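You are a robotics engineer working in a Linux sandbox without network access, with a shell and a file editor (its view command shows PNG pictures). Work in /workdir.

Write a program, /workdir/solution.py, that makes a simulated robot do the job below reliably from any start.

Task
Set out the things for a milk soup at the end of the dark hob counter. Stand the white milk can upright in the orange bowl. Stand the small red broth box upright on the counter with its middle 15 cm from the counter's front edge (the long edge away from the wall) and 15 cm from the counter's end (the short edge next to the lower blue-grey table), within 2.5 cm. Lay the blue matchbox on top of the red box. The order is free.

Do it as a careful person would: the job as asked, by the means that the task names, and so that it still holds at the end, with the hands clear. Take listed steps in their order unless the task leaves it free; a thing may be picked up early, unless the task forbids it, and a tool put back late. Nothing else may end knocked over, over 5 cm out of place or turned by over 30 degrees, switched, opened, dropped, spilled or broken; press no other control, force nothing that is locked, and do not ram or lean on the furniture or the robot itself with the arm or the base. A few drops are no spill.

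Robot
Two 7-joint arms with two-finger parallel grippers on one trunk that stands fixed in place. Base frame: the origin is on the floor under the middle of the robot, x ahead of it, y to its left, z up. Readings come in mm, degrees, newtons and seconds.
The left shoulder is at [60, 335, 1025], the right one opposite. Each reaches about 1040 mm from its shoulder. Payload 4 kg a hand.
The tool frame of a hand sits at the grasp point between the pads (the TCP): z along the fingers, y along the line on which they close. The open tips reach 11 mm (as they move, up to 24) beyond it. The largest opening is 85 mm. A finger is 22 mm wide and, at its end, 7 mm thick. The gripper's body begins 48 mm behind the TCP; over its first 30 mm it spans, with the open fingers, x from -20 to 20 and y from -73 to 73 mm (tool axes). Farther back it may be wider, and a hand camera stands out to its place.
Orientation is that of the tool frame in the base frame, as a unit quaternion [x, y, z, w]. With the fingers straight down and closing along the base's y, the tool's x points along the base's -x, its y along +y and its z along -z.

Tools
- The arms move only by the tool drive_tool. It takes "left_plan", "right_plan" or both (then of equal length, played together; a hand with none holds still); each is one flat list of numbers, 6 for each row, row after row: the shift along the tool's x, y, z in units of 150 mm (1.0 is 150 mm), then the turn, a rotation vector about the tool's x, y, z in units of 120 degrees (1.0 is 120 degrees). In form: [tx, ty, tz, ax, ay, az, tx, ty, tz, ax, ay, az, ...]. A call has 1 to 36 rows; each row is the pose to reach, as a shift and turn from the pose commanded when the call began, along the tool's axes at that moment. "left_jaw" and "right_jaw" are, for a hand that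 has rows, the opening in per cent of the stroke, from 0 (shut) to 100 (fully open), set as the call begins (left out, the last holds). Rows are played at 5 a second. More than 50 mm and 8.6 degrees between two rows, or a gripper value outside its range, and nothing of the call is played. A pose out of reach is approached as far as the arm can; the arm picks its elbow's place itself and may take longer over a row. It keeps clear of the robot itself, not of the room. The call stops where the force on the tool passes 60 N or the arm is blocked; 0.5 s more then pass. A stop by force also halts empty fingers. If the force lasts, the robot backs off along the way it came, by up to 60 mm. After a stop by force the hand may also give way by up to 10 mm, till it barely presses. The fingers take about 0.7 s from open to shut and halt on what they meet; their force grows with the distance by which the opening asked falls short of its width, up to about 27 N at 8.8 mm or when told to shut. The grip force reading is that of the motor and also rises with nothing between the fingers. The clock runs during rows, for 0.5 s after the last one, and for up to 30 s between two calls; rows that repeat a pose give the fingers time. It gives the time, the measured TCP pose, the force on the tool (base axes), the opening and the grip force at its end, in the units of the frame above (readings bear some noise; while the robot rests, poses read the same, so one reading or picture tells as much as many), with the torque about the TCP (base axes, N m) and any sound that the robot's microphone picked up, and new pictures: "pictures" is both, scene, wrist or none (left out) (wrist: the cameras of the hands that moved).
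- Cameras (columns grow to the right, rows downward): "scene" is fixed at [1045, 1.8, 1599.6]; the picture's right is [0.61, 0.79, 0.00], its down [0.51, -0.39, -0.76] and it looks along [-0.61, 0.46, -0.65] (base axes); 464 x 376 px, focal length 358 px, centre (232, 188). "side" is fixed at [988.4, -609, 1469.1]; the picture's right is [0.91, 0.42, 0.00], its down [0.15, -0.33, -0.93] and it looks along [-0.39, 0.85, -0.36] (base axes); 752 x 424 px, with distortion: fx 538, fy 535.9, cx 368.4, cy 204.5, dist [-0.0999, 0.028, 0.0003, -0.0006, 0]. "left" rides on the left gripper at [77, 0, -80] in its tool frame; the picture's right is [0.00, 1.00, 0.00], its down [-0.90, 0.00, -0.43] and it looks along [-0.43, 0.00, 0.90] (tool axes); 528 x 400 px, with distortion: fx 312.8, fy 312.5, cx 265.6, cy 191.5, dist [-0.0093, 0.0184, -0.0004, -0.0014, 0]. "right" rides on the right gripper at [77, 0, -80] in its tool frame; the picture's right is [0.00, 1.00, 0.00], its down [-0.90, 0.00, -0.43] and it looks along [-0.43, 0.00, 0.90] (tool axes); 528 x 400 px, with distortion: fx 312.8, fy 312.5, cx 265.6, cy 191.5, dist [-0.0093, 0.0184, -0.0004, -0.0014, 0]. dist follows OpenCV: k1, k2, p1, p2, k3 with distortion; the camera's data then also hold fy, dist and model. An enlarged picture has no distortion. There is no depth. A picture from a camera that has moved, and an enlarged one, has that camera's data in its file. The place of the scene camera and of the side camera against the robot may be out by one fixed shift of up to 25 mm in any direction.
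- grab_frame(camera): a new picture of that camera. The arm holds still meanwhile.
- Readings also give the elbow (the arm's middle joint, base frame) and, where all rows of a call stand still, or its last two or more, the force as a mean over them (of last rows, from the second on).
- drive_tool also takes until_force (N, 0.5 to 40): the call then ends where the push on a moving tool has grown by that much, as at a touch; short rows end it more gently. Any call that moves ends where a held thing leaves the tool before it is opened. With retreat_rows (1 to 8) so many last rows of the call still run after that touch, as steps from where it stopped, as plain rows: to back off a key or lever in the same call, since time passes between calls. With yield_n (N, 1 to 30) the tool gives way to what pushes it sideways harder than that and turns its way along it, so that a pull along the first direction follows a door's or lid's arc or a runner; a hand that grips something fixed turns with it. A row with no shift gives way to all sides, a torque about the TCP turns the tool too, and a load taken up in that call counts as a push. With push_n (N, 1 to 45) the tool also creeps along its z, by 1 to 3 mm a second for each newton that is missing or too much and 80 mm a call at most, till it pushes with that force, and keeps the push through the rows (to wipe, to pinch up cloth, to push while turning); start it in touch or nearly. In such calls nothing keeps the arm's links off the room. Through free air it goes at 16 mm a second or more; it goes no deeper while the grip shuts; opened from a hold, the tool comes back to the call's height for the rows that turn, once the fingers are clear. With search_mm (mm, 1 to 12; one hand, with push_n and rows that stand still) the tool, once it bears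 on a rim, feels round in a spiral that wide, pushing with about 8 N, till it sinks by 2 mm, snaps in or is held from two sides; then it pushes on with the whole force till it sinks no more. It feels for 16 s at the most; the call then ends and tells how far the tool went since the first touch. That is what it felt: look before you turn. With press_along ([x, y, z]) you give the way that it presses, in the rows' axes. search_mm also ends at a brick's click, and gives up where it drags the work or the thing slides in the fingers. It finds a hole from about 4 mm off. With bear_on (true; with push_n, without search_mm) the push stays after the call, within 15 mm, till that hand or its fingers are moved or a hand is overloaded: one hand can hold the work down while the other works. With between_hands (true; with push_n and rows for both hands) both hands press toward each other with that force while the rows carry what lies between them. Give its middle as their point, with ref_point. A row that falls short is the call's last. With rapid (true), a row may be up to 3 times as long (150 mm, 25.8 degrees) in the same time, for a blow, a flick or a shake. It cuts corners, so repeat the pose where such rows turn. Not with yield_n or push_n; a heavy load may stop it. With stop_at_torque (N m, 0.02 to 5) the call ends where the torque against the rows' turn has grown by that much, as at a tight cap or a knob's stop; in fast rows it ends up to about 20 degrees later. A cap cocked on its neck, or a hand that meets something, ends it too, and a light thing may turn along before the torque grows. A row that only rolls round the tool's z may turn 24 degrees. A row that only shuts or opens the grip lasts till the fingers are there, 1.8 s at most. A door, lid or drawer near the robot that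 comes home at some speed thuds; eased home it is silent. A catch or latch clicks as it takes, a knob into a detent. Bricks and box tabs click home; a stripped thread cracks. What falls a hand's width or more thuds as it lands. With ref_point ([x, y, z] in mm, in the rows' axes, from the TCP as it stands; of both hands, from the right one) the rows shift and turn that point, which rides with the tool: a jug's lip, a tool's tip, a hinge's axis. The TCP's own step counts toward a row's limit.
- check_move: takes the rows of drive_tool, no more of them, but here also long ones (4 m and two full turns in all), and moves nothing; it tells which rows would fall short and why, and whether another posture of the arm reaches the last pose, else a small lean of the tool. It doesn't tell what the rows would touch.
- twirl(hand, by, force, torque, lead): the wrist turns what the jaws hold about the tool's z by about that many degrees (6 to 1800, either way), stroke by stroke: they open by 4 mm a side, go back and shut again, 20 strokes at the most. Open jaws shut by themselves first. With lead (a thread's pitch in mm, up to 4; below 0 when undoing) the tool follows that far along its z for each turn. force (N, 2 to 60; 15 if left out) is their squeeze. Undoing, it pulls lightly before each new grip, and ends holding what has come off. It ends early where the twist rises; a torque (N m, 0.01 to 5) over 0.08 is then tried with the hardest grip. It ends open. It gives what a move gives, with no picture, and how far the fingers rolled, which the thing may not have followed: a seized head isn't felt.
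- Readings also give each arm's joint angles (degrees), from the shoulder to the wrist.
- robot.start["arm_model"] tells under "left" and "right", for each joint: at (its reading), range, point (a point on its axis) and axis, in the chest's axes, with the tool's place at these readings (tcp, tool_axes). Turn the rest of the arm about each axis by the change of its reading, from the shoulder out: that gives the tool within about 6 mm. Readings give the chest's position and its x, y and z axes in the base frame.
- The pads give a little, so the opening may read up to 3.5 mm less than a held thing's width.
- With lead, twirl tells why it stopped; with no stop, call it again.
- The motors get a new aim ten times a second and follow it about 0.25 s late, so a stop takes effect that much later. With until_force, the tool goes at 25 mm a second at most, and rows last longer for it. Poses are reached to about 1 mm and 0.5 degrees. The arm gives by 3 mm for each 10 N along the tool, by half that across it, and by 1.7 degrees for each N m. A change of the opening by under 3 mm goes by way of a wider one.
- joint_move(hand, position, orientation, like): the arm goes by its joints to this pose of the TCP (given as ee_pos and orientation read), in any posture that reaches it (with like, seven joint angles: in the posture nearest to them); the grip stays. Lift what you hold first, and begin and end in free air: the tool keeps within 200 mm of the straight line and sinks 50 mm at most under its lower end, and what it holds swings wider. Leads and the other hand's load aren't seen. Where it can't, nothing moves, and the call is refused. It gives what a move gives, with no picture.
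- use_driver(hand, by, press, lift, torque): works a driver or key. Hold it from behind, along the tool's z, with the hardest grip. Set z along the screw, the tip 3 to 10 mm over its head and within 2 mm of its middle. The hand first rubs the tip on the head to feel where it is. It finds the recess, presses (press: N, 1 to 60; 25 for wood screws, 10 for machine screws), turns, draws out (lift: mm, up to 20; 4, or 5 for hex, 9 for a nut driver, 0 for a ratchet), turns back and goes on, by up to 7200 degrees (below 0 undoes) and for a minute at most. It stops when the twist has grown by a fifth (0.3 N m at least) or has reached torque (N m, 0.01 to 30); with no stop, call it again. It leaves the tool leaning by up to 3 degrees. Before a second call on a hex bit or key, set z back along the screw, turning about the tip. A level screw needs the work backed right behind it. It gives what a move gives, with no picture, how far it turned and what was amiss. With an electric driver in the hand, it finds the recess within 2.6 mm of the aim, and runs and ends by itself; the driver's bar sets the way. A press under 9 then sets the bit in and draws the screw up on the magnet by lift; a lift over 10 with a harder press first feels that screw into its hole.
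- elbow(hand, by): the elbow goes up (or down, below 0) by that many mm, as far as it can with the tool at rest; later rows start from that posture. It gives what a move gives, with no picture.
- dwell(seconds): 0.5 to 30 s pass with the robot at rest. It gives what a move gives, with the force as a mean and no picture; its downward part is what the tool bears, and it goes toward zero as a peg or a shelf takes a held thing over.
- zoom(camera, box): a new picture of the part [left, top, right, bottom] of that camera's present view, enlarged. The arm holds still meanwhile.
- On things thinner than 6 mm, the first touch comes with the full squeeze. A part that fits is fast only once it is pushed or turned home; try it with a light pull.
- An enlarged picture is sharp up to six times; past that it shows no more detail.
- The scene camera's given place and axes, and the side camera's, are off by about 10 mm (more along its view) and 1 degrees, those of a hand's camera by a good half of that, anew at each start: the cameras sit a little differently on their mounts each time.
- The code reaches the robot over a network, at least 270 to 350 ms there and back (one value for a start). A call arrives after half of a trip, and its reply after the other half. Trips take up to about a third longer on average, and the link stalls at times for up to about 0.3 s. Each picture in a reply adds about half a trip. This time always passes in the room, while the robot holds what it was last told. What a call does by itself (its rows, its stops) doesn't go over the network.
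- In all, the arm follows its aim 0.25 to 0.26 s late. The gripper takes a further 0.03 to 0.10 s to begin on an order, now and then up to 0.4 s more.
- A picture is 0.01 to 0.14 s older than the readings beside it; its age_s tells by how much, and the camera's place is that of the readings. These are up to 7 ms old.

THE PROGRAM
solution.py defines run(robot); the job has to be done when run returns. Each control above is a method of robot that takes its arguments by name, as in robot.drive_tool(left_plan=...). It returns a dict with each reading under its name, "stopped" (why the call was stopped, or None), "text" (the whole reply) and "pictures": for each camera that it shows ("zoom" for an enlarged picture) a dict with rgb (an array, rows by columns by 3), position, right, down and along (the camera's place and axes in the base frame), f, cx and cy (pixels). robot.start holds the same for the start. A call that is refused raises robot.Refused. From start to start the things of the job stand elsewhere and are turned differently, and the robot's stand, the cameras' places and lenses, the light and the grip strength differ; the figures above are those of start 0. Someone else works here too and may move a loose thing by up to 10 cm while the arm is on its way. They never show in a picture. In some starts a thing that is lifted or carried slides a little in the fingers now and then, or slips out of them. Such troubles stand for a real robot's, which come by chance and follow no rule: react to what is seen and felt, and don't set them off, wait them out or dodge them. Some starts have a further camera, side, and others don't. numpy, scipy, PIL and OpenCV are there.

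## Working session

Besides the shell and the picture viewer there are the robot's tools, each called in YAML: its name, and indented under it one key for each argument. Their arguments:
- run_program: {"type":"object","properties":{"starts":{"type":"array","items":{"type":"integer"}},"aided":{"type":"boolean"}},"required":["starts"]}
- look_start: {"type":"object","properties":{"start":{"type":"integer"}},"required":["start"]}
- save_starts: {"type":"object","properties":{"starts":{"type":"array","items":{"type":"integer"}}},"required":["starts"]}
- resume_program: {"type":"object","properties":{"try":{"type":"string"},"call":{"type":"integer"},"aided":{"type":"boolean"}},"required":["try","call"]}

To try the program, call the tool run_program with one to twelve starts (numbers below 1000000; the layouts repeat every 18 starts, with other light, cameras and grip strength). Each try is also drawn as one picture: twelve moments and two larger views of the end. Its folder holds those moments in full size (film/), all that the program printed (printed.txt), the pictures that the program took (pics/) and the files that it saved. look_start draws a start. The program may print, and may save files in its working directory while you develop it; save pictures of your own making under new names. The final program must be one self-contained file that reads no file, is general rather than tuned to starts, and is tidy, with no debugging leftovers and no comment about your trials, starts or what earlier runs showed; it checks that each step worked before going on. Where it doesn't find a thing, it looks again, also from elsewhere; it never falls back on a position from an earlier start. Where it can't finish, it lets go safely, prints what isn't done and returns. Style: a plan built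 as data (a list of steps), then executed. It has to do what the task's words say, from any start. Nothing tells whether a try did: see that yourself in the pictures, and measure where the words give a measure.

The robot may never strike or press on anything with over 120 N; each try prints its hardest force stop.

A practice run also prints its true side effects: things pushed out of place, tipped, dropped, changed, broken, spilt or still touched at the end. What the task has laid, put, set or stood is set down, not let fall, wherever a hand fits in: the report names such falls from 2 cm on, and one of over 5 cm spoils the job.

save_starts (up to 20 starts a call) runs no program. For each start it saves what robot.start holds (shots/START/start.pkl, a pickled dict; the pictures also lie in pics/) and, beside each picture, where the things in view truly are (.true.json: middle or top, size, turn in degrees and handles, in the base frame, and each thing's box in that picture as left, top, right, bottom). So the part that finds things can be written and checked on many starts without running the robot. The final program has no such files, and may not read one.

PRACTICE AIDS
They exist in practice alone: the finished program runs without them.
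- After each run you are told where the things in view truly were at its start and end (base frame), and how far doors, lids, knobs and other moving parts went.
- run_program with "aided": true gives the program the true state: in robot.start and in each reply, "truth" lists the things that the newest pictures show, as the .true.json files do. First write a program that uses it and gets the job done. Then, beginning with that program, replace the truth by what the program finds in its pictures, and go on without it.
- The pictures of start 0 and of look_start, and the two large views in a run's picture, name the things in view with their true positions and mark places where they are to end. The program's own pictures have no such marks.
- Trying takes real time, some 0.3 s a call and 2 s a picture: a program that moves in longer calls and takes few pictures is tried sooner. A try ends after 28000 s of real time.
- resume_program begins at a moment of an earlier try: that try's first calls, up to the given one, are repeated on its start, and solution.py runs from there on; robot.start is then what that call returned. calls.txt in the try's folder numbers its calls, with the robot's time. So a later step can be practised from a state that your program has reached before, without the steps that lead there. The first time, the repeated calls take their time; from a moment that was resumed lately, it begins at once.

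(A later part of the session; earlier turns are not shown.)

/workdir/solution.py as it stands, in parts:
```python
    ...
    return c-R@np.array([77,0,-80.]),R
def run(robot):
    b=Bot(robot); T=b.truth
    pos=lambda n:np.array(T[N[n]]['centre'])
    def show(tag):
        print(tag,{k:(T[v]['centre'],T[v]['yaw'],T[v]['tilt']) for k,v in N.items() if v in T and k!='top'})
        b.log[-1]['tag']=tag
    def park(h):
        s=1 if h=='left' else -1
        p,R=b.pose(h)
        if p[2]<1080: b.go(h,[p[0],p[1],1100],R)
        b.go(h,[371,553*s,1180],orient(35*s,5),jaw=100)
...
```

run_program:
  starts: [0,10,5]
  aided: true

```text
start 0: the program ran to its end; ended at 152 s after 48 calls; force stops 0; side effects: none; picture: runs/004_start0/film.png
truly, at the start (base frame, mm): evaporated milk can middle [864.0, 567.0, 950.0], turned -55.0 degrees; melamine bowl middle [710.0, 434.0, 931.0], turned -79.0 degrees; broth cube box middle [539.0, 569.0, 925.0], turned -135.0 degrees; hob counter end top top [523.0, 424.0, 900.0], turned -135.0 degrees; safety match box middle [462.0, 525.0, 908.0], turned -85.0 degrees; agar powder box middle [645.0, 716.0, 950.0], turned -135.0 degrees
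truly, at the end (base frame, mm): evaporated milk can middle [709.0, 435.0, 954.0], turned -43.0 degrees; melamine bowl middle [710.0, 434.0, 931.0], turned -79.0 degrees; broth cube box middle [480.0, 270.0, 925.0], turned 171.0 degrees; hob counter end top top [523.0, 424.0, 900.0], turned -135.0 degrees; safety match box middle [480.0, 271.0, 958.0], turned 171.0 degrees; agar powder box middle [645.0, 716.0, 950.0], turned -135.0 degrees; far hob right knob middle [91.0, 786.0, 917.0], turned to 0.0 degrees (shut 0.0, open 160.0)
truly, parts that move: far hob right knob turns from 0 (shut) to 160 (open) degrees: 0 at the start, 0 to 0 on the way, 0 at the end
, 954.0], -43.0, 0), 'bowl': ([710.0, 434.0, 931.0], -79.0, 0), 'broth': ([480.0, 270.0, 925.0], 171.0, 0), 'match': ([480.0, 272.0, 977.0], 171.0, 2), 'agar': ([645.0, 716.0, 950.0], -135.0, 0)}
left t 142.2 err [ 0.6  1.  12.6] 0.13 J [-13.1, 22.0, -29.2, 94.4, 11.5, 66.5, -9.8] F [0.4, -0.2, 1.9] gap 35.2 26.8 stop stopped in row 15 (left hand): the force on the tool changed by as much as was asked; the commanded pose now lies on the row's line, as far along as the tool got
touch match {'can': ([709.0, 435.0, 954.0], -43.0, 0), 'bowl': ([710.0, 434.0, 931.0], -79.0, 0), 'broth': ([480.0, 270.0, 925.0], 171.0, 0), 'match': ([480.0, 271.0, 959.0], 171.0, 2), 'agar': ([645.0, 716.0, 950.0], -135.0, 0)}
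t: 142.2
left_ee_pos: [480.6, 271.0, 983.1]
left_orientation: [0.997, -0.079, 0.001, 0.0]
left_contact_force: [0.4, -0.2, 1.9]
left_ft_torque: [0.04, 0.01, 0.0]
left_finger_gap: 35.2
left_finger_force: 26.8
left_joint angles: [-13.1, 22.0, -29.2, 94.4, 11.5, 66.5, -9.8]
left_elbow: [209.6, 370.5, 1418.4]
right_ee_pos: [370.9, -553.4, 1178.8]
right_orientation: [0.953, -0.301, 0.042, 0.013]
right_contact_force: [0.7, -0.2, -0.4]
right_ft_torque: [-0.02, 0.02, 0.01]
right_finger_gap: 85.3
right_finger_force: 0.1
right_joint angles: [6.3, 6.9, 50.1, 77.2, -6.0, 93.4, 7.6]
right_elbow: [116.9, -330.3, 1443.6]
left joints allow a turn about the tool's z of: [240.0, -180.0]
chest position: [0.1, -0.1, 1024.8]
chest axes: [[1.0, 0.0, 0.0], [0.0, 1.0, 0.0], [0.0, 0.0, 1.0]]
stopped in row 15 (left hand): the force on the tool changed by as much as was asked; the commanded pose now lies on the row's line, as far along as the tool got
touch dz [0.6 1.  7.6]
left t 144.6 err [0. 0. 0.] 0.0 J [-13.1, 21.9, -29.2, 94.4, 11.5, 66.5, -9.8] F [-0.4, 1.2, 0.1] gap 64.0 0.1 stop None
left t 147.6 err [-0.7  -2.01 -0.2 ] 0.0 J [-12.8, 17.8, -29.4, 80.8, 8.7, 83.5, -7.3] F [0.6, 0.1, -0.6] gap 63.2 0.1 stop None
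after match {'can': ([709.0, 435.0, 954.0], -43.0, 0), 'bowl': ([710.0, 434.0, 931.0], -79.0, 0), 'broth': ([480.0, 270.0, 925.0], 171.0, 0), 'match': ([480.0, 271.0, 958.0], 171.0, 0), 'agar': ([645.0, 716.0, 950.0], -135.0, 0)}
left t 151.1 err [-0.9  1.4  0.8] 0.34 J [-41.6, 6.4, -6.7, 75.2, 1.0, 93.5, 0.1] F [-0.2, 0.9, 0.4] gap 85.2 0.1 stop None
end {'can': ([709.0, 435.0, 954.0], -43.0, 0), 'bowl': ([710.0, 434.0, 931.0], -79.0, 0), 'broth': ([480.0, 270.0, 925.0], 171.0, 0), 'match': ([480.0, 271.0, 958.0], 171.0, 0), 'agar': ([645.0, 716.0, 950.0], -135.0, 0)}

start 10: the program ran to its end; ended at 189 s after 58 calls; force stops 0; side effects: none; picture: runs/004_start10/film.png
truly, at the start (base frame, mm): evaporated milk can middle [947.0, -110.0, 950.0], turned -100.0 degrees; melamine bowl middle [738.0, -88.0, 931.0], turned -6.0 degrees; broth cube box middle [749.0, 141.0, 925.0], turned 180.0 degrees; hob counter end top top [670.0, 30.0, 900.0], turned 180.0 degrees; safety match box middle [559.0, 159.0, 908.0], turned 142.0 degrees
truly, at the end (base frame, mm): evaporated milk can middle [738.0, -88.0, 954.0], turned -104.0 degrees; melamine bowl middle [738.0, -88.0, 931.0], turned -6.0 degrees; broth cube box middle [531.0, -50.0, 925.0], turned 141.0 degrees; hob counter end top top [670.0, 30.0, 900.0], turned 180.0 degrees; safety match box middle [532.0, -50.0, 958.0], turned 141.0 degrees; far hob right knob middle [620.0, 591.0, 917.0], turned to 0.0 degrees (shut 0.0, open 160.0); far hob left knob middle [620.0, 688.0, 917.0], turned to 0.0 degrees (shut 0.0, open 160.0); utensil caddy middle [480.0, -570.0, 790.0], turned 180.0 degrees
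truly, parts that move: far hob right knob turns from 0 (shut) to 160 (open) degrees: 0 at the start, 0 to 0 on the way, 0 at the end; far hob left knob turns from 0 (shut) to 160 (open) degrees: 0 at the start, 0 to 0 on the way, 0 at the end
, 984.0], 141.0, 0), 'agar': ([897.0, 150.0, 950.0], 180.0, 0)}
left t 176.8 err [1.32 0.38 5.33] 0.4 J [21.2, 45.6, -40.1, 60.3, 29.0, 78.1, -17.1] F [-0.6, 0.9, 0.5] gap 34.9 38.4 stop stopped in row 20 (left hand): the force on the tool changed by as much as was asked; the commanded pose now lies on the row's line, as far along as the tool got
touch match {'can': ([738.0, -88.0, 954.0], -104.0, 0), 'bowl': ([738.0, -88.0, 931.0], -6.0, 0), 'broth': ([531.0, -50.0, 925.0], 141.0, 0), 'match': ([532.0, -49.0, 958.0], 141.0, 0), 'agar': ([897.0, 150.0, 950.0], 180.0, 0)}
t: 176.8
left_ee_pos: [531.3, -48.8, 976.7]
left_orientation: [0.943, -0.331, 0.039, 0.015]
left_contact_force: [-0.6, 0.9, 0.5]
left_ft_torque: [-0.02, -0.01, -0.01]
left_finger_gap: 34.9
left_finger_force: 38.4
left_joint angles: [21.2, 45.6, -40.1, 60.3, 29.0, 78.1, -17.1]
left_elbow: [339.6, 229.6, 1320.1]
right_ee_pos: [372.1, -554.4, 1180.0]
right_orientation: [0.953, -0.3, 0.043, 0.013]
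right_contact_force: [-0.8, 0.2, 0.0]
right_ft_torque: [0.05, 0.01, 0.04]
right_finger_gap: 85.3
right_finger_force: 0.1
right_joint angles: [81.0, -22.1, 87.9, 77.2, 24.5, 97.8, -22.8]
right_elbow: [48.1, -482.6, 1419.0]
left joints allow a turn about the tool's z of: [210.0, -180.0]
chest position: [-0.3, 0.0, 1024.8]
chest axes: [[1.0, 0.0, 0.0], [0.0, 1.0, 0.0], [0.0, 0.0, 1.0]]
stopped in row 20 (left hand): the force on the tool changed by as much as was asked; the commanded pose now lies on the row's line, as far along as the tool got
touch dz [1.32 0.38 0.33]
left t 179.0 err [0. 0. 0.] 0.0 J [21.2, 45.6, -40.1, 60.3, 29.0, 78.0, -17.1] F [0.4, 0.3, -1.0] gap 63.2 0.1 stop None
left t 182.1 err [-1.22 -0.2  -0.33] 0.0 J [24.6, 42.8, -39.6, 45.3, 27.0, 93.6, -13.0] F [-0.6, 0.8, -0.2] gap 63.2 0.0 stop None
after match {'can': ([738.0, -88.0, 954.0], -104.0, 0), 'bowl': ([738.0, -88.0, 931.0], -6.0, 0), 'broth': ([531.0, -50.0, 925.0], 141.0, 0), 'match': ([532.0, -50.0, 958.0], 141.0, 0), 'agar': ([897.0, 150.0, 950.0], 180.0, 0)}
left t 183.7 err [ 0.7 -0.3 -0.9] 0.15 J [26.3, 43.1, -39.0, 39.7, 27.1, 98.2, -11.7] F [0.3, 0.1, -0.1] gap 63.2 0.0 stop None
left t 188.6 err [0.1 1.  0.3] 0.17 J [-43.8, 6.5, -9.2, 75.3, 1.1, 93.3, 0.1] F [-0.1, 0.6, 0.0] gap 85.3 0.0 stop None
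end {'can': ([738.0, -88.0, 954.0], -104.0, 0), 'bowl': ([738.0, -88.0, 931.0], -6.0, 0), 'broth': ([531.0, -50.0, 925.0], 141.0, 0), 'match': ([532.0, -50.0, 958.0], 141.0, 0), 'agar': ([897.0, 150.0, 950.0], 180.0, 0)}

start 5: the program ran to its end; ended at 195 s after 60 calls; force stops 0; side effects: none; picture: runs/004_start5/film.png
truly, at the start (base frame, mm): evaporated milk can middle [916.0, -47.0, 950.0], turned 112.0 degrees; melamine bowl middle [547.0, 46.0, 931.0], turned 102.0 degrees; broth cube box middle [678.0, 165.0, 925.0], turned -180.0 degrees; hob counter end top top [670.0, -20.0, 900.0], turned -180.0 degrees; safety match box middle [480.0, 165.0, 908.0], turned -180.0 degrees
truly, at the end (base frame, mm): evaporated milk can middle [547.0, 44.0, 954.0], turned 102.0 degrees; melamine bowl middle [547.0, 45.0, 931.0], turned 101.0 degrees; broth cube box middle [531.0, -102.0, 925.0], turned 137.0 degrees; hob counter end top top [670.0, -20.0, 900.0], turned -180.0 degrees; safety match box middle [532.0, -100.0, 958.0], turned 137.0 degrees; far hob right knob middle [620.0, 542.0, 917.0], turned to 0.0 degrees (shut 0.0, open 160.0); far hob left knob middle [620.0, 638.0, 917.0], turned to 0.0 degrees (shut 0.0, open 160.0); utensil caddy middle [480.0, -620.0, 790.0], turned -180.0 degrees
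truly, parts that move: far hob right knob turns from 0 (shut) to 160 (open) degrees: 0 at the start, 0 to 0 on the way, 0 at the end; far hob left knob turns from 0 (shut) to 160 (open) degrees: 0 at the start, 0 to 0 on the way, 0 at the end
82.0], 137.0, 0), 'agar': ([850.0, 165.0, 950.0], -180.0, 0)}
left t 182.7 err [1.24 1.45 4.52] 0.13 J [26.6, 40.5, -31.0, 68.0, 24.0, 62.0, -14.5] F [0.4, -0.4, 0.5] gap 34.9 38.0 stop stopped in row 19 (left hand): the force on the tool changed by as much as was asked; the commanded pose now lies on the row's line, as far along as the tool got
touch match {'can': ([547.0, 44.0, 954.0], 102.0, 0), 'bowl': ([547.0, 45.0, 931.0], 101.0, 0), 'broth': ([531.0, -102.0, 925.0], 137.0, 0), 'match': ([532.0, -100.0, 958.0], 137.0, 0), 'agar': ([850.0, 165.0, 950.0], -180.0, 0)}
t: 182.7
left_ee_pos: [529.4, -97.9, 977.1]
left_orientation: [0.923, -0.363, 0.122, 0.047]
left_contact_force: [0.4, -0.4, 0.5]
left_ft_torque: [-0.02, -0.02, 0.04]
left_finger_gap: 34.9
left_finger_force: 38.0
left_joint angles: [26.6, 40.5, -31.0, 68.0, 24.0, 62.0, -14.5]
left_elbow: [305.9, 213.3, 1345.8]
right_ee_pos: [372.4, -554.1, 1180.5]
right_orientation: [0.953, -0.3, 0.042, 0.013]
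right_contact_force: [0.2, 1.1, -0.7]
right_ft_torque: [0.03, 0.02, -0.01]
right_finger_gap: 85.2
right_finger_force: 0.0
right_joint angles: [114.7, -6.4, 149.8, 76.2, 3.2, 93.3, 0.8]
right_elbow: [91.0, -364.9, 1445.6]
left joints allow a turn about the tool's z of: [210.0, -200.0]
chest position: [0.1, 0.1, 1024.8]
chest axes: [[1.0, 0.0, 0.0], [0.0, 1.0, 0.0], [0.0, 0.0, 1.0]]
stopped in row 19 (left hand): the force on the tool changed by as much as was asked; the commanded pose now lies on the row's line, as far along as the tool got
touch dz [ 1.24  1.45 -0.48]
left t 185.1 err [0. 0. 0.] 0.0 J [26.7, 40.5, -31.0, 68.0, 24.0, 62.0, -14.5] F [0.6, 0.1, 0.0] gap 63.3 0.2 stop None
left t 188.1 err [ 0.75 -1.86 -0.79] 0.0 J [27.7, 36.4, -31.8, 56.8, 21.2, 76.4, -11.2] F [0.3, 0.7, 0.8] gap 63.3 0.0 stop None
after match {'can': ([547.0, 44.0, 954.0], 102.0, 0), 'bowl': ([547.0, 45.0, 931.0], 101.0, 0), 'broth': ([531.0, -102.0, 925.0], 137.0, 0), 'match': ([532.0, -100.0, 958.0], 137.0, 0), 'agar': ([850.0, 165.0, 950.0], -180.0, 0)}
left t 189.6 err [0.5 1.4 1.2] 0.0 J [28.5, 36.2, -31.7, 52.0, 20.9, 81.0, -10.1] F [0.5, -0.4, 0.0] gap 63.3 0.1 stop None
left t 194.6 err [-2.7  1.4  0.8] 0.38 J [-32.2, 5.7, 4.7, 76.0, -0.5, 93.2, 2.0] F [-0.8, -0.3, -0.3] gap 85.1 0.0 stop None
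end {'can': ([547.0, 44.0, 954.0], 102.0, 0), 'bowl': ([547.0, 45.0, 931.0], 101.0, 0), 'broth': ([531.0, -102.0, 925.0], 137.0, 0), 'match': ([532.0, -100.0, 958.0], 137.0, 0), 'agar': ([850.0, 165.0, 950.0], -180.0, 0)}
```

```bash
cd /workdir; cat > dev/brief.py <<'E'
import pickle,sys,numpy as np
L=pickle.load(open(sys.argv[1]+'/log.pkl','rb'))
N={'can':'evaporated milk can','bowl':'melamine bowl','broth':'broth cube box','match':'safety match box','agar':'agar powder box'}
prev={}
for i,s in enumerate(L):
    T={t['name']:t for t in s.get('truth',[])}
    ch=[]
    for k,v in N.items():
        if v in T:
            c=([int(a) for a in T[v]['centre']],T[v]['yaw'],T[v]['tilt'])
            if prev.get(k)!=c and i: ch.append(f'{k}{c}')
            prev[k]=c
    h='left' if 'left_jaw' in s.get('call',(0,{}))[1] else None
    if 't' in s:
        mv=[h for h in ('left','right') if i and np.linalg.norm(np.array(s[h+'_ee_pos'])-last[h+'_ee_pos'])>1.5 or i and abs(s[h+'_finger_gap']-last[h+'_finger_gap'])>2]
        last=s
        print(i,s['t'],s.get('tag',''),[(h,s[h+'_ee_pos'],s[h+'_finger_gap'],s[h+'_finger_force'],s[h+'_contact_force']) for h in mv],*ch,(s['stopped'] or '')[:110])
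E
for s in 0 10; do python3 dev/brief.py runs/004_start$s | cut -c1-260; grep -h "PLAN\|MOVED\|LOST\|no look\|touch dz" runs/004_start$s/printed.txt; done
```

```text
0 0.0  [] 
1 5.1  [('left', [370.9, 553.1, 1180.5], 85.1, 0.0, [-0.5, -1.1, -0.4])] 
2 10.3  [('right', [370.6, -392.0, 1192.6], 85.3, 0.1, [0.6, -0.2, 0.5])] 
3 13.0  [('right', [371.0, -553.7, 1178.8], 85.3, 0.0, [-1.0, 0.4, 0.2])] 
6 16.9 cal [('left', [524.2, 492.6, 1199.2], 85.1, 0.1, [0.2, -0.2, 0.2])] 
7 21.3 cal [('left', [512.0, 441.0, 1141.4], 85.1, 0.0, [0.9, -0.5, -0.4])] 
8 26.6  [('left', [536.8, 539.9, 1151.1], 85.1, 0.1, [1.2, -0.6, -0.3])] 
9 28.9 cal [('left', [539.2, 546.6, 1151.4], 85.1, 0.2, [0.1, 0.2, 0.2])] 
10 34.1 cal [('left', [397.5, 451.7, 1139.5], 85.1, 0.0, [0.6, -0.2, -0.2])] 
11 38.3 corner [('left', [435.0, 160.6, 1182.8], 85.1, 0.0, [0.5, -1.1, 0.2])] 
12 41.1 corner [('left', [491.0, 209.4, 1133.7], 85.1, 0.0, [-0.5, 0.0, -0.6])] 
13 44.7 bowl [('left', [663.0, 426.1, 1114.2], 85.1, 0.2, [-0.4, -0.5, -0.5])] 
14 47.8 look can [('left', [760.8, 536.8, 1102.9], 85.1, 0.1, [0.3, -0.5, 0.4])] 
15 50.1 pre can [('left', [825.5, 556.8, 1048.1], 85.1, 0.1, [0.8, -0.1, 0.7])] 
16 53.4 at can [('left', [861.6, 566.4, 980.1], 85.1, 0.1, [-0.3, -0.1, 0.4])] 
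17 55.6 shut can [('left', [861.6, 566.3, 979.8], 73.8, 26.4, [-0.2, 0.8, 0.1])] 
18 58.2 lift can [('left', [861.4, 565.1, 1002.7], 73.8, 27.0, [0.2, 0.0, -4.2])] can([864, 566, 973], -55.0, 0) 
19 60.5 up can [('left', [862.3, 567.5, 1073.9], 73.8, 26.6, [1.5, -0.6, -4.6])] can([865, 568, 1044], -55.0, 0) 
20 64.2 over can [('left', [707.8, 432.7, 1076.0], 73.8, 27.0, [0.4, 0.3, -4.7])] can([710, 434, 1046], -43.0, 0) 
21 67.2 low can [('left', [706.7, 432.1, 1008.5], 73.8, 25.9, [0.3, -0.1, -3.4])] can([709, 433, 979], -43.0, 0) 
22 72.3 touch can [('left', [707.0, 433.2, 984.3], 73.8, 26.7, [-0.4, -0.2, -2.8])] can([709, 435, 954], -43.0, 0) stopped in row 19 (left hand): the force on the tool changed by as much as was asked; the commanded pose now l
23 74.5  [('left', [706.7, 432.9, 984.3], 85.1, 0.1, [-0.9, -0.2, 0.9])] 
24 77.5 after can [('left', [674.7, 416.9, 1068.3], 85.1, 0.0, [0.5, 0.5, 0.1])] 
25 81.1 look broth [('left', [495.8, 544.7, 1105.7], 85.1, 0.1, [0.9, 0.4, -0.5])] 
26 83.9 pre broth [('left', [538.6, 571.3, 1019.2], 58.3, 0.0, [-1.0, 0.5, 1.0])] 
27 87.4 at broth [('left', [538.6, 568.1, 935.8], 58.3, 0.0, [0.0, -0.4, 1.0])] 
28 89.5 shut broth [('left', [539.1, 569.5, 934.6], 29.4, 26.9, [1.2, -0.6, 2.5])] broth([538, 569, 925], -135.0, 0) 
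29 92.1 lift broth [('left', [538.9, 568.9, 957.9], 29.4, 26.6, [-0.1, -0.5, -0.3])] broth([538, 568, 948], -135.0, 0) 
30 94.6 up broth [('left', [539.8, 568.7, 1052.3], 29.4, 26.9, [0.6, 0.2, -0.9])] broth([539, 568, 1043], -135.0, 1) 
31 99.0 over broth [('left', [480.6, 266.9, 1055.0], 29.4, 27.2, [-0.5, -0.2, -0.3])] broth([480, 267, 1040], 171.0, 1) 
32 102.3 low broth [('left', [480.5, 268.9, 958.9], 29.4, 26.7, [-0.6, -0.1, -0.5])] broth([479, 269, 944], 171.0, 1) 
33 106.5 touch broth [('left', [481.3, 269.5, 940.0], 29.4, 26.7, [0.2, 0.0, 0.7])] broth([480, 270, 926], 171.0, 1) stopped in row 15 (left hand): the force on the tool changed by as much as was asked; the commanded pose now l
34 108.7  [('left', [481.3, 269.5, 940.1], 58.4, 0.1, [-0.2, -0.2, 0.3])] broth([480, 270, 925], 171.0, 0) 
35 111.8 after broth [('left', [480.6, 268.8, 1040.2], 58.4, 0.0, [0.3, 0.3, 0.5])] 
36 115.5 look match [('left', [418.0, 503.7, 1089.5], 58.4, 0.2, [-0.5, 0.1, -0.8])] 
37 119.7 pre match [('left', [461.7, 524.9, 1009.7], 63.6, 0.1, [-0.3, 0.1, -0.4])] 
38 123.1 at match [('left', [461.2, 526.0, 923.7], 63.2, 0.1, [0.6, -0.1, 0.2])] 
39 125.3 shut match [('left', [462.3, 525.3, 926.2], 35.7, 26.4, [-0.3, -0.5, 0.0])] match([463, 524, 909], -85.0, 0) 
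40 127.9 lift match [('left', [461.7, 524.5, 950.3], 35.7, 27.3, [0.0, -0.3, 0.0])] match([462, 523, 933], -85.0, 0) 
41 130.7 up match [('left', [462.4, 524.9, 1056.1], 35.2, 27.0, [0.2, 0.4, 0.6])] match([462, 524, 1036], -85.0, 1) 
42 135.3 over match [('left', [478.8, 268.8, 1054.8], 35.2, 26.4, [1.2, 0.2, 0.1])] match([478, 269, 1031], 171.0, 1) 
43 138.0 low match [('left', [480.8, 271.5, 1001.3], 35.2, 26.4, [0.0, -0.3, -0.7])] match([480, 272, 977], 171.0, 2) 
44 142.2 touch match [('left', [480.6, 271.0, 983.1], 35.2, 26.8, [0.4, -0.2, 1.9])] match([480, 271, 959], 171.0, 2) stopped in row 15 (left hand): the force on the tool changed by as much as was asked; the commanded pose now l
45 144.6  [('left', [480.6, 271.0, 983.1], 64.0, 0.1, [-0.4, 1.2, 0.1])] match([480, 271, 958], 171.0, 0) 
46 147.6 after match [('left', [479.8, 269.0, 1082.9], 63.2, 0.1, [0.6, 0.1, -0.6])] 
47 151.1  [('left', [370.1, 554.4, 1180.8], 85.2, 0.1, [-0.2, 0.9, 0.4])] 
PLAN can 3.4518631583447443 left 45 16.095876919366574 28.660033149162196
touch dz [-0.52  0.56 -1.53]
PLAN broth 0.021577246871930255 left 0 45.0 -8.993511599783258
touch dz [0.73 1.06 6.  ]
PLAN match 0.29151176451525523 left 0 95.0 351.0
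touch dz [0.6 1.  7.6]
0 0.0  [] 
1 5.2  [('left', [383.1, 459.7, 1170.5], 85.3, 0.0, [0.5, 0.1, -0.3])] 
2 7.8  [('left', [369.3, 553.3, 1180.9], 85.3, 0.0, [-0.8, 0.2, -0.1])] 
3 13.1  [('right', [365.9, -441.3, 1192.3], 85.2, 0.0, [-0.7, -0.3, 0.6])] 
4 15.8  [('right', [371.6, -553.8, 1180.9], 85.2, 0.0, [-0.3, 0.5, 0.2])] 
7 22.2  [('right', [600.0, 19.8, 1189.8], 85.2, 0.0, [0.6, 0.2, -0.8])] agar([897, 150, 950], 180.0, 0) 
8 23.3 cal [('right', [600.0, 17.4, 1188.8], 85.2, 0.1, [-0.5, 0.9, 0.1])] 
9 27.8 cal [('right', [628.1, -20.5, 1131.5], 85.2, 0.2, [0.3, 0.5, -0.3])] 
10 33.2  [('right', [580.5, 50.8, 1131.5], 85.2, 0.0, [0.0, -0.2, -0.7])] 
11 35.5 cal [('right', [577.7, 57.0, 1133.2], 85.2, 0.1, [-0.2, 0.2, 0.4])] 
12 40.3 cal [('right', [528.4, -29.9, 1138.3], 85.2, 0.1, [-0.2, 0.0, 0.1])] 
13 43.5 corner [('right', [396.4, -161.3, 1180.9], 85.2, 0.1, [-0.5, -0.4, 0.4])] 
14 46.4 corner [('right', [500.5, -84.5, 1136.4], 85.2, 0.0, [0.0, -0.2, 0.0])] 
15 49.7 bowl [('right', [676.2, -111.2, 1106.2], 85.2, 0.1, [-1.0, 0.0, 0.7])] 
16 52.7 look can [('right', [829.0, -140.9, 1093.2], 85.2, 0.0, [0.4, -0.6, -0.3])] 
17 55.4 pre can [('right', [900.1, -114.2, 1037.5], 85.2, 0.1, [0.3, -0.3, -0.2])] 
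18 58.6 at can [('right', [943.3, -109.8, 978.9], 85.2, 0.0, [0.1, 0.0, 0.0])] 
19 60.9 shut can [('right', [943.6, -109.6, 979.1], 73.7, 38.8, [-2.0, -1.1, 3.4])] can([948, -109, 950], -99.0, 0) 
20 63.4 lift can [('right', [943.8, -110.6, 1000.3], 73.7, 38.0, [-0.3, -0.1, -3.7])] can([948, -110, 971], -99.0, 0) 
21 65.8 up can [('right', [944.3, -110.2, 1073.6], 73.7, 38.7, [-1.1, -0.5, -5.1])] can([948, -110, 1045], -99.0, 0) 
22 69.4 over can [('right', [734.1, -87.9, 1073.6], 73.7, 38.1, [-0.3, 0.0, -3.9])] can([738, -88, 1045], -104.0, 0) 
23 72.5 low can [('right', [735.6, -87.8, 1010.1], 73.7, 38.6, [0.0, 0.1, -4.0])] can([739, -88, 981], -104.0, 0) 
24 78.1 touch can [('right', [734.4, -88.2, 983.1], 73.7, 37.9, [-1.2, -0.1, -2.3])] can([738, -88, 954], -104.0, 0) stopped in row 21 (right hand): the force on the tool changed by as much as was asked; the commanded pose now 
25 80.4  [('right', [734.4, -88.2, 983.0], 85.3, 0.0, [-0.2, 0.2, -0.2])] 
26 83.3 after can [('right', [690.2, -87.4, 1057.9], 85.3, 0.0, [0.2, -0.1, 0.1])] 
27 85.1  [('right', [690.1, -86.2, 1099.9], 85.3, 0.0, [0.4, -0.4, -0.5])] 
28 89.9  [('right', [372.2, -554.4, 1180.0], 85.3, 0.1, [0.3, -0.7, -0.3])] 
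29 94.7 cal [('left', [614.8, 100.4, 1197.9], 85.3, 0.1, [-0.1, 0.2, 0.5])] 
30 99.2 cal [('left', [593.8, 56.4, 1137.8], 85.3, 0.1, [-0.2, 0.4, 0.6])] 
31 104.7  [('left', [627.1, 136.4, 1140.0], 85.3, 0.1, [0.6, 0.4, 0.0])] 
32 107.1 cal [('left', [629.2, 143.3, 1138.9], 85.3, 0.2, [-0.4, 0.4, -0.1])] 
33 111.9 cal [('left', [513.9, 143.6, 1140.5], 85.3, 0.1, [-0.6, 0.4, -0.3])] 
34 115.5 look broth [('left', [686.8, 158.0, 1098.4], 85.3, 0.1, [-0.7, 0.0, -0.5])] 
35 118.1 pre broth [('left', [725.6, 141.0, 1015.6], 58.4, 0.1, [-0.2, 1.1, -0.4])] 
36 121.5 at broth [('left', [747.1, 140.2, 933.4], 58.4, 0.0, [0.0, 0.4, -0.6])] 
37 123.8 shut broth [('left', [747.2, 141.3, 934.2], 29.3, 39.3, [0.2, 0.0, 0.3])] broth([749, 141, 925], -180.0, 0) 
38 126.5 lift broth [('left', [747.0, 141.2, 958.9], 29.3, 39.3, [0.5, 0.5, -0.3])] broth([749, 141, 950], -180.0, 0) 
39 129.1 up broth [('left', [746.8, 141.2, 1054.6], 29.3, 38.8, [-0.2, -0.1, -1.1])] broth([749, 141, 1046], -180.0, 0) 
40 133.3 over broth [('left', [530.3, -48.3, 1052.2], 29.3, 38.9, [-0.1, -0.5, -1.7])] broth([532, -50, 1043], 140.0, 0) 
41 136.8 low broth [('left', [526.5, -49.0, 960.1], 29.3, 38.9, [0.9, 0.2, -0.8])] broth([528, -50, 951], 140.0, 0) 
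42 142.2 touch broth [('left', [529.4, -48.9, 934.1], 29.3, 38.4, [-0.1, 0.4, 0.7])] broth([531, -50, 925], 141.0, 0) stopped in row 21 (left hand): the force on the tool changed by as much as was asked; the commanded pose now l
43 144.4  [('left', [529.4, -48.9, 934.1], 57.9, 0.1, [-0.2, -0.3, 1.5])] 
44 147.5 after broth [('left', [512.6, -35.0, 1030.1], 57.9, 0.0, [-0.1, -0.3, -0.3])] 
45 151.1 look match [('left', [512.1, 175.5, 1090.1], 57.9, 0.0, [0.1, 0.0, 0.5])] 
46 153.9 pre match [('left', [555.8, 161.7, 1009.9], 62.8, 0.1, [0.1, -0.5, 0.1])] 
47 157.4 at match [('left', [556.1, 160.2, 926.7], 62.8, 0.0, [-0.2, 0.4, -0.5])] 
48 159.6 shut match [('left', [558.8, 159.4, 926.9], 34.9, 38.8, [0.0, 0.8, 0.0])] match([560, 159, 908], 142.0, 1) 
49 162.3 lift match [('left', [557.4, 160.3, 950.5], 34.9, 39.1, [0.1, -0.3, 0.1])] match([559, 159, 932], 142.0, 1) 
50 165.1 up match [('left', [558.1, 159.2, 1055.5], 34.9, 38.7, [0.5, -0.4, -0.5])] match([559, 159, 1037], 142.0, 0) 
51 168.7 over match [('left', [529.9, -48.8, 1056.8], 34.9, 38.6, [-0.2, 1.4, -0.1])] match([531, -49, 1038], 141.0, 0) 
52 171.6 low match [('left', [530.1, -49.1, 1002.3], 34.9, 38.6, [0.6, 0.8, -0.1])] match([531, -50, 984], 141.0, 0) 
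53 176.8 touch match [('left', [531.3, -48.8, 976.7], 34.9, 38.4, [-0.6, 0.9, 0.5])] match([532, -49, 958], 141.0, 0) stopped in row 20 (left hand): the force on the tool changed by as much as was asked; the commanded pose now l
54 179.0  [('left', [531.3, -48.8, 976.7], 63.2, 0.1, [0.4, 0.3, -1.0])] match([532, -50, 958], 141.0, 0) 
55 182.1 after match [('left', [526.9, -46.3, 1076.2], 63.2, 0.0, [-0.6, 0.8, -0.2])] 
56 183.7  [('left', [527.6, -46.6, 1099.1], 63.2, 0.0, [0.3, 0.1, -0.1])] 
57 188.6  [('left', [371.1, 554.0, 1180.3], 85.3, 0.0, [-0.1, 0.6, 0.0])] 
PLAN can 5.605234739326724 right 60 4.233657246395561 0.01702540232846772
touch dz [-0.14 -0.2  -1.9 ]
PLAN broth 2.2721613618757033 left 25 360.0 -39.32258333795467
touch dz [0.71 0.03 0.47]
PLAN match 0.521018646538046 left 5 322.0 321.0
touch dz [1.32 0.38 0.33]
```

```bash
cd /workdir; python3 - <<'E'
s=open('solution.py').read()
s=s.replace("def run(robot):\n","def run(robot):\n    import sys; sys.stdout=open('out.txt','w',buffering=1)\n")
open('solution.py','w').write(s); open('dev/proto.py','w').write(s)
E
```

```text
(no output)
```

run_program:
  starts: [1,2,3,4,6,7,8,9,11,12,13,14]
  aided: true

```text
start 1: the program ran to its end; ended at 153 s after 49 calls; force stops 0; side effects: none; picture: runs/005_start1/film.png
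truly, at the start (base frame, mm): evaporated milk can middle [723.0, -200.0, 950.0], turned 150.0 degrees; melamine bowl middle [855.0, -43.0, 931.0], turned 102.0 degrees; broth cube box middle [744.0, 89.0, 925.0], turned -180.0 degrees; hob counter end top top [620.0, -20.0, 900.0], turned -180.0 degrees; safety match box middle [626.0, 109.0, 908.0], turned -71.0 degrees; utensil caddy middle [430.0, -620.0, 790.0], turned -180.0 degrees; far hob right knob middle [570.0, 542.0, 917.0], turned to 0.0 degrees (shut 0.0, open 160.0)
truly, at the end (base frame, mm): evaporated milk can middle [854.0, -44.0, 954.0], turned 176.0 degrees; melamine bowl middle [854.0, -44.0, 931.0], turned 102.0 degrees; broth cube box middle [481.0, -100.0, 925.0], turned 134.0 degrees; hob counter end top top [620.0, -20.0, 900.0], turned -180.0 degrees; safety match box middle [481.0, -100.0, 958.0], turned -46.0 degrees; far hob right knob middle [570.0, 542.0, 917.0], turned to 0.0 degrees (shut 0.0, open 160.0); far hob left knob middle [570.0, 638.0, 917.0], turned to 0.0 degrees (shut 0.0, open 160.0); utensil caddy middle [430.0, -620.0, 790.0], turned -180.0 degrees
truly, parts that move: far hob right knob turns from 0 (shut) to 160 (open) degrees: 0 at the start, 0 to 0 on the way, 0 at the end; far hob left knob turns from 0 (shut) to 160 (open) degrees: 0 at the start, 0 to 0 on the way, 0 at the end

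start 2: the program ran to its end; ended at 176 s after 55 calls; force stops 0; side effects: none; picture: runs/005_start2/film.png
truly, at the start (base frame, mm): evaporated milk can middle [913.0, -34.0, 950.0], turned -41.0 degrees; melamine bowl middle [713.0, -65.0, 931.0], turned -2.0 degrees; broth cube box middle [616.0, 123.0, 925.0], turned -180.0 degrees; hob counter end top top [670.0, 30.0, 900.0], turned -180.0 degrees; safety match box middle [518.0, 103.0, 908.0], turned 120.0 degrees
truly, at the end (base frame, mm): evaporated milk can middle [712.0, -64.0, 954.0], turned -48.0 degrees; melamine bowl middle [713.0, -65.0, 931.0], turned -2.0 degrees; broth cube box middle [531.0, -49.0, 925.0], turned 140.0 degrees; hob counter end top top [670.0, 30.0, 900.0], turned -180.0 degrees; safety match box middle [587.0, 35.0, 908.0], turned 120.0 degrees; far hob right knob middle [620.0, 592.0, 917.0], turned to 0.0 degrees (shut 0.0, open 160.0); far hob left knob middle [620.0, 688.0, 917.0], turned to 0.0 degrees (shut 0.0, open 160.0); utensil caddy middle [480.0, -570.0, 790.0], turned -180.0 degrees
truly, parts that move: far hob right knob turns from 0 (shut) to 160 (open) degrees: 0 at the start, 0 to 0 on the way, 0 at the end; far hob left knob turns from 0 (shut) to 160 (open) degrees: 0 at the start, 0 to 0 on the way, 0 at the end

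start 3: the program ran to its end; ended at 161 s after 50 calls; force stops 0; side effects: none; picture: runs/005_start3/film.png
truly, at the start (base frame, mm): evaporated milk can middle [928.0, -210.0, 950.0], turned -100.0 degrees; melamine bowl middle [705.0, -219.0, 931.0], turned 43.0 degrees; broth cube box middle [684.0, 31.0, 925.0], turned 180.0 degrees; hob counter end top top [620.0, -70.0, 900.0], turned 180.0 degrees; safety match box middle [516.0, 60.0, 908.0], turned 126.0 degrees
truly, at the end (base frame, mm): evaporated milk can middle [705.0, -220.0, 954.0], turned -107.0 degrees; melamine bowl middle [705.0, -219.0, 931.0], turned 43.0 degrees; broth cube box middle [479.0, -150.0, 925.0], turned -176.0 degrees; hob counter end top top [620.0, -70.0, 900.0], turned 180.0 degrees; safety match box middle [479.0, -150.0, 958.0], turned 4.0 degrees; far hob left knob middle [570.0, 588.0, 917.0], turned to 0.0 degrees (shut 0.0, open 160.0); far hob right knob middle [570.0, 491.0, 917.0], turned to 0.0 degrees (shut 0.0, open 160.0); utensil caddy middle [430.0, -670.0, 790.0], turned 180.0 degrees
truly, parts that move: far hob right knob turns from 0 (shut) to 160 (open) degrees: 0 at the start, 0 to 0 on the way, 0 at the end; far hob left knob turns from 0 (shut) to 160 (open) degrees: 0 at the start, 0 to 0 on the way, 0 at the end

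start 4: the program ran to its end; ended at 169 s after 51 calls; force stops 0; side effects: none; picture: runs/005_start4/film.png
truly, at the start (base frame, mm): evaporated milk can middle [860.0, 89.0, 950.0], turned 43.0 degrees; melamine bowl middle [673.0, 23.0, 931.0], turned -44.0 degrees; broth cube box middle [541.0, 214.0, 925.0], turned 180.0 degrees; hob counter end top top [620.0, 30.0, 900.0], turned 180.0 degrees; safety match box middle [430.0, 235.0, 908.0], turned 180.0 degrees
truly, at the end (base frame, mm): evaporated milk can middle [674.0, 23.0, 954.0], turned 17.0 degrees; melamine bowl middle [674.0, 23.0, 931.0], turned -45.0 degrees; broth cube box middle [479.0, -48.0, 925.0], turned 137.0 degrees; hob counter end top top [620.0, 30.0, 900.0], turned 180.0 degrees; safety match box middle [477.0, -48.0, 958.0], turned 137.0 degrees; far hob right knob middle [570.0, 591.0, 917.0], turned to 0.0 degrees (shut 0.0, open 160.0); far hob left knob middle [570.0, 688.0, 917.0], turned to 0.0 degrees (shut 0.0, open 160.0); utensil caddy middle [430.0, -570.0, 790.0], turned 180.0 degrees
truly, parts that move: far hob right knob turns from 0 (shut) to 160 (open) degrees: 0 at the start, 0 to 0 on the way, 0 at the end; far hob left knob turns from 0 (shut) to 160 (open) degrees: 0 at the start, 0 to 0 on the way, 0 at the end

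start 6: the program ran to its end; ended at 184 s after 57 calls; force stops 0; side effects: none; picture: runs/005_start6/film.png
truly, at the start (base frame, mm): evaporated milk can middle [911.0, -61.0, 950.0], turned 8.0 degrees; melamine bowl middle [757.0, -63.0, 931.0], turned 11.0 degrees; broth cube box middle [637.0, 128.0, 925.0], turned 180.0 degrees; hob counter end top top [670.0, -20.0, 900.0], turned 180.0 degrees; safety match box middle [520.0, 113.0, 908.0], turned -78.0 degrees
truly, at the end (base frame, mm): evaporated milk can middle [756.0, -63.0, 954.0], turned 46.0 degrees; melamine bowl middle [757.0, -63.0, 931.0], turned 11.0 degrees; broth cube box middle [528.0, -100.0, 925.0], turned 137.0 degrees; hob counter end top top [670.0, -20.0, 900.0], turned 180.0 degrees; safety match box middle [529.0, -100.0, 958.0], turned -43.0 degrees; far hob right knob middle [620.0, 541.0, 917.0], turned to 0.0 degrees (shut 0.0, open 160.0); far hob left knob middle [620.0, 638.0, 917.0], turned to 0.0 degrees (shut 0.0, open 160.0); utensil caddy middle [480.0, -620.0, 790.0], turned 180.0 degrees
truly, parts that move: far hob right knob turns from 0 (shut) to 160 (open) degrees: 0 at the start, 0 to 0 on the way, 0 at the end; far hob left knob turns from 0 (shut) to 160 (open) degrees: 0 at the start, 0 to 0 on the way, 0 at the end

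start 7: the program ran to its end; ended at 152 s after 48 calls; force stops 0; side effects: none; picture: runs/005_start7/film.png
truly, at the start (base frame, mm): evaporated milk can middle [895.0, -164.0, 950.0], turned -127.0 degrees; melamine bowl middle [684.0, -87.0, 931.0], turned 69.0 degrees; broth cube box middle [574.0, 52.0, 925.0], turned 180.0 degrees; hob counter end top top [670.0, -20.0, 900.0], turned 180.0 degrees; safety match box middle [489.0, 55.0, 908.0], turned 94.0 degrees
truly, at the end (base frame, mm): evaporated milk can middle [684.0, -87.0, 954.0], turned -87.0 degrees; melamine bowl middle [684.0, -87.0, 931.0], turned 69.0 degrees; broth cube box middle [587.0, -10.0, 925.0], turned 174.0 degrees; hob counter end top top [670.0, -20.0, 900.0], turned 180.0 degrees; safety match box middle [586.0, -10.0, 958.0], turned -6.0 degrees; far hob right knob middle [620.0, 541.0, 917.0], turned to 0.0 degrees (shut 0.0, open 160.0); far hob left knob middle [620.0, 638.0, 917.0], turned to 0.0 degrees (shut 0.0, open 160.0); utensil caddy middle [480.0, -620.0, 790.0], turned 180.0 degrees
truly, parts that move: far hob right knob turns from 0 (shut) to 160 (open) degrees: 0 at the start, 0 to 0 on the way, 0 at the end; far hob left knob turns from 0 (shut) to 160 (open) degrees: 0 at the start, 0 to 0 on the way, 0 at the end

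start 8: the program ran to its end; ended at 190 s after 59 calls; force stops 0; side effects: none; picture: runs/005_start8/film.png
truly, at the start (base frame, mm): evaporated milk can middle [784.0, -198.0, 950.0], turned -153.0 degrees; melamine bowl middle [681.0, -50.0, 931.0], turned 180.0 degrees; broth cube box middle [677.0, 74.0, 925.0], turned 180.0 degrees; hob counter end top top [670.0, -20.0, 900.0], turned 180.0 degrees; safety match box middle [458.0, 93.0, 908.0], turned -170.0 degrees
truly, at the end (base frame, mm): evaporated milk can middle [677.0, -53.0, 954.0], turned -161.0 degrees; melamine bowl middle [678.0, -52.0, 931.0], turned 177.0 degrees; broth cube box middle [530.0, -99.0, 925.0], turned 137.0 degrees; safety match box middle [531.0, -100.0, 958.0], turned 137.0 degrees; far hob right knob middle [620.0, 541.0, 917.0], turned to 0.0 degrees (shut 0.0, open 160.0); far hob left knob middle [620.0, 638.0, 917.0], turned to 0.0 degrees (shut 0.0, open 160.0); utensil caddy middle [480.0, -620.0, 790.0], turned 180.0 degrees
truly, parts that move: far hob right knob turns from 0 (shut) to 160 (open) degrees: 0 at the start, 0 to 0 on the way, 0 at the end; far hob left knob turns from 0 (shut) to 160 (open) degrees: 0 at the start, 0 to 0 on the way, 0 at the end

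start 9: the program ran to its end; ended at 161 s after 50 calls; force stops 0; side effects: none; picture: runs/005_start9/film.png
truly, at the start (base frame, mm): evaporated milk can middle [887.0, 18.0, 950.0], turned -28.0 degrees; melamine bowl middle [725.0, -148.0, 931.0], turned -15.0 degrees; broth cube box middle [572.0, 149.0, 925.0], turned 180.0 degrees; hob counter end top top [670.0, -20.0, 900.0], turned 180.0 degrees; safety match box middle [455.0, 145.0, 908.0], turned 64.0 degrees; far hob right knob middle [620.0, 541.0, 917.0], turned to 0.0 degrees (shut 0.0, open 160.0)
truly, at the end (base frame, mm): evaporated milk can middle [723.0, -147.0, 954.0], turned -52.0 degrees; melamine bowl middle [723.0, -148.0, 931.0], turned -15.0 degrees; broth cube box middle [529.0, -99.0, 925.0], turned 137.0 degrees; hob counter end top top [670.0, -20.0, 900.0], turned 180.0 degrees; safety match box middle [529.0, -100.0, 958.0], turned -43.0 degrees; far hob right knob middle [620.0, 541.0, 917.0], turned to 0.0 degrees (shut 0.0, open 160.0); far hob left knob middle [620.0, 638.0, 917.0], turned to 0.0 degrees (shut 0.0, open 160.0); utensil caddy middle [480.0, -620.0, 790.0], turned 180.0 degrees
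truly, parts that move: far hob right knob turns from 0 (shut) to 160 (open) degrees: 0 at the start, 0 to 0 on the way, 0 at the end; far hob left knob turns from 0 (shut) to 160 (open) degrees: 0 at the start, 0 to 0 on the way, 0 at the end

start 11: the program ran to its end; ended at 159 s after 50 calls; force stops 0; side effects: none; picture: runs/005_start11/film.png
truly, at the start (base frame, mm): evaporated milk can middle [861.0, -127.0, 950.0], turned -3.0 degrees; melamine bowl middle [652.0, -178.0, 931.0], turned -66.0 degrees; broth cube box middle [548.0, 28.0, 925.0], turned 180.0 degrees; hob counter end top top [620.0, -70.0, 900.0], turned 180.0 degrees; safety match box middle [397.0, 8.0, 908.0], turned 159.0 degrees
truly, at the end (base frame, mm): evaporated milk can middle [654.0, -179.0, 954.0], turned -22.0 degrees; melamine bowl middle [653.0, -178.0, 931.0], turned -66.0 degrees; broth cube box middle [481.0, -150.0, 925.0], turned -156.0 degrees; hob counter end top top [620.0, -70.0, 900.0], turned 180.0 degrees; safety match box middle [481.0, -150.0, 958.0], turned -156.0 degrees; far hob left knob middle [570.0, 588.0, 917.0], turned to 0.0 degrees (shut 0.0, open 160.0); far hob right knob middle [570.0, 491.0, 917.0], turned to 0.0 degrees (shut 0.0, open 160.0); utensil caddy middle [430.0, -670.0, 790.0], turned 180.0 degrees
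truly, parts that move: far hob right knob turns from 0 (shut) to 160 (open) degrees: 0 at the start, 0 to 0 on the way, 0 at the end; far hob left knob turns from 0 (shut) to 160 (open) degrees: 0 at the start, 0 to 0 on the way, 0 at the end

start 12: the program ran to its end; ended at 164 s after 52 calls; force stops 0; side effects: none; picture: runs/005_start12/film.png
truly, at the start (base frame, mm): evaporated milk can middle [851.0, 63.0, 950.0], turned 57.0 degrees; melamine bowl middle [694.0, -94.0, 931.0], turned -8.0 degrees; broth cube box middle [591.0, 153.0, 925.0], turned 180.0 degrees; hob counter end top top [620.0, 30.0, 900.0], turned 180.0 degrees; safety match box middle [403.0, 146.0, 908.0], turned 137.0 degrees; agar powder box middle [744.0, 150.0, 950.0], turned 180.0 degrees
truly, at the end (base frame, mm): evaporated milk can middle [695.0, -93.0, 954.0], turned 8.0 degrees; melamine bowl middle [694.0, -94.0, 931.0], turned -8.0 degrees; broth cube box middle [480.0, -50.0, 925.0], turned 137.0 degrees; hob counter end top top [620.0, 30.0, 900.0], turned 180.0 degrees; safety match box middle [481.0, -51.0, 958.0], turned 137.0 degrees; far hob right knob middle [570.0, 591.0, 917.0], turned to 0.0 degrees (shut 0.0, open 160.0); far hob left knob middle [570.0, 688.0, 917.0], turned to 0.0 degrees (shut 0.0, open 160.0); utensil caddy middle [430.0, -570.0, 790.0], turned 180.0 degrees
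truly, parts that move: far hob right knob turns from 0 (shut) to 160 (open) degrees: 0 at the start, 0 to 0 on the way, 0 at the end; far hob left knob turns from 0 (shut) to 160 (open) degrees: 0 at the start, 0 to 0 on the way, 0 at the end

start 13: the program ran to its end; ended at 146 s after 47 calls; force stops 0; side effects: broth tipped; picture: runs/005_start13/film.png
truly, at the start (base frame, mm): evaporated milk can middle [802.0, -195.0, 950.0], turned -95.0 degrees; melamine bowl middle [623.0, -90.0, 931.0], turned 87.0 degrees; broth cube box middle [589.0, 61.0, 925.0], turned 180.0 degrees; hob counter end top top [620.0, -20.0, 900.0], turned 180.0 degrees; safety match box middle [498.0, 47.0, 908.0], turned 72.0 degrees
truly, at the end (base frame, mm): evaporated milk can middle [624.0, -90.0, 954.0], turned -62.0 degrees; melamine bowl middle [623.0, -91.0, 931.0], turned 87.0 degrees; broth cube box middle [565.0, -9.0, 915.0], turned 167.0 degrees; hob counter end top top [620.0, -20.0, 900.0], turned 180.0 degrees; safety match box middle [564.0, -8.0, 953.0], turned -9.0 degrees; far hob right knob middle [570.0, 541.0, 917.0], turned to 0.0 degrees (shut 0.0, open 160.0); far hob left knob middle [570.0, 638.0, 917.0], turned to 0.0 degrees (shut 0.0, open 160.0); utensil caddy middle [430.0, -620.0, 790.0], turned 180.0 degrees
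truly, parts that move: far hob right knob turns from 0 (shut) to 160 (open) degrees: 0 at the start, 0 to 0 on the way, 0 at the end; far hob left knob turns from 0 (shut) to 160 (open) degrees: 0 at the start, 0 to 0 on the way, 0 at the end

start 14: the program ran to its end; ended at 191 s after 58 calls; force stops 0; side effects: none; picture: runs/005_start14/film.png
truly, at the start (base frame, mm): evaporated milk can middle [865.0, -31.0, 950.0], turned -102.0 degrees; melamine bowl middle [625.0, -54.0, 931.0], turned -113.0 degrees; broth cube box middle [598.0, 174.0, 925.0], turned 180.0 degrees; hob counter end top top [620.0, 30.0, 900.0], turned 180.0 degrees; safety match box middle [444.0, 146.0, 908.0], turned -143.0 degrees
truly, at the end (base frame, mm): evaporated milk can middle [625.0, -55.0, 954.0], turned -126.0 degrees; melamine bowl middle [625.0, -54.0, 931.0], turned -113.0 degrees; broth cube box middle [480.0, -49.0, 925.0], turned 137.0 degrees; hob counter end top top [620.0, 30.0, 900.0], turned 180.0 degrees; safety match box middle [478.0, -49.0, 958.0], turned 137.0 degrees; far hob right knob middle [570.0, 591.0, 917.0], turned to 0.0 degrees (shut 0.0, open 160.0); far hob left knob middle [570.0, 688.0, 917.0], turned to 0.0 degrees (shut 0.0, open 160.0); utensil caddy middle [430.0, -570.0, 790.0], turned 180.0 degrees
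truly, parts that move: far hob right knob turns from 0 (shut) to 160 (open) degrees: 0 at the start, 0 to 0 on the way, 0 at the end; far hob left knob turns from 0 (shut) to 160 (open) degrees: 0 at the start, 0 to 0 on the way, 0 at the end
```

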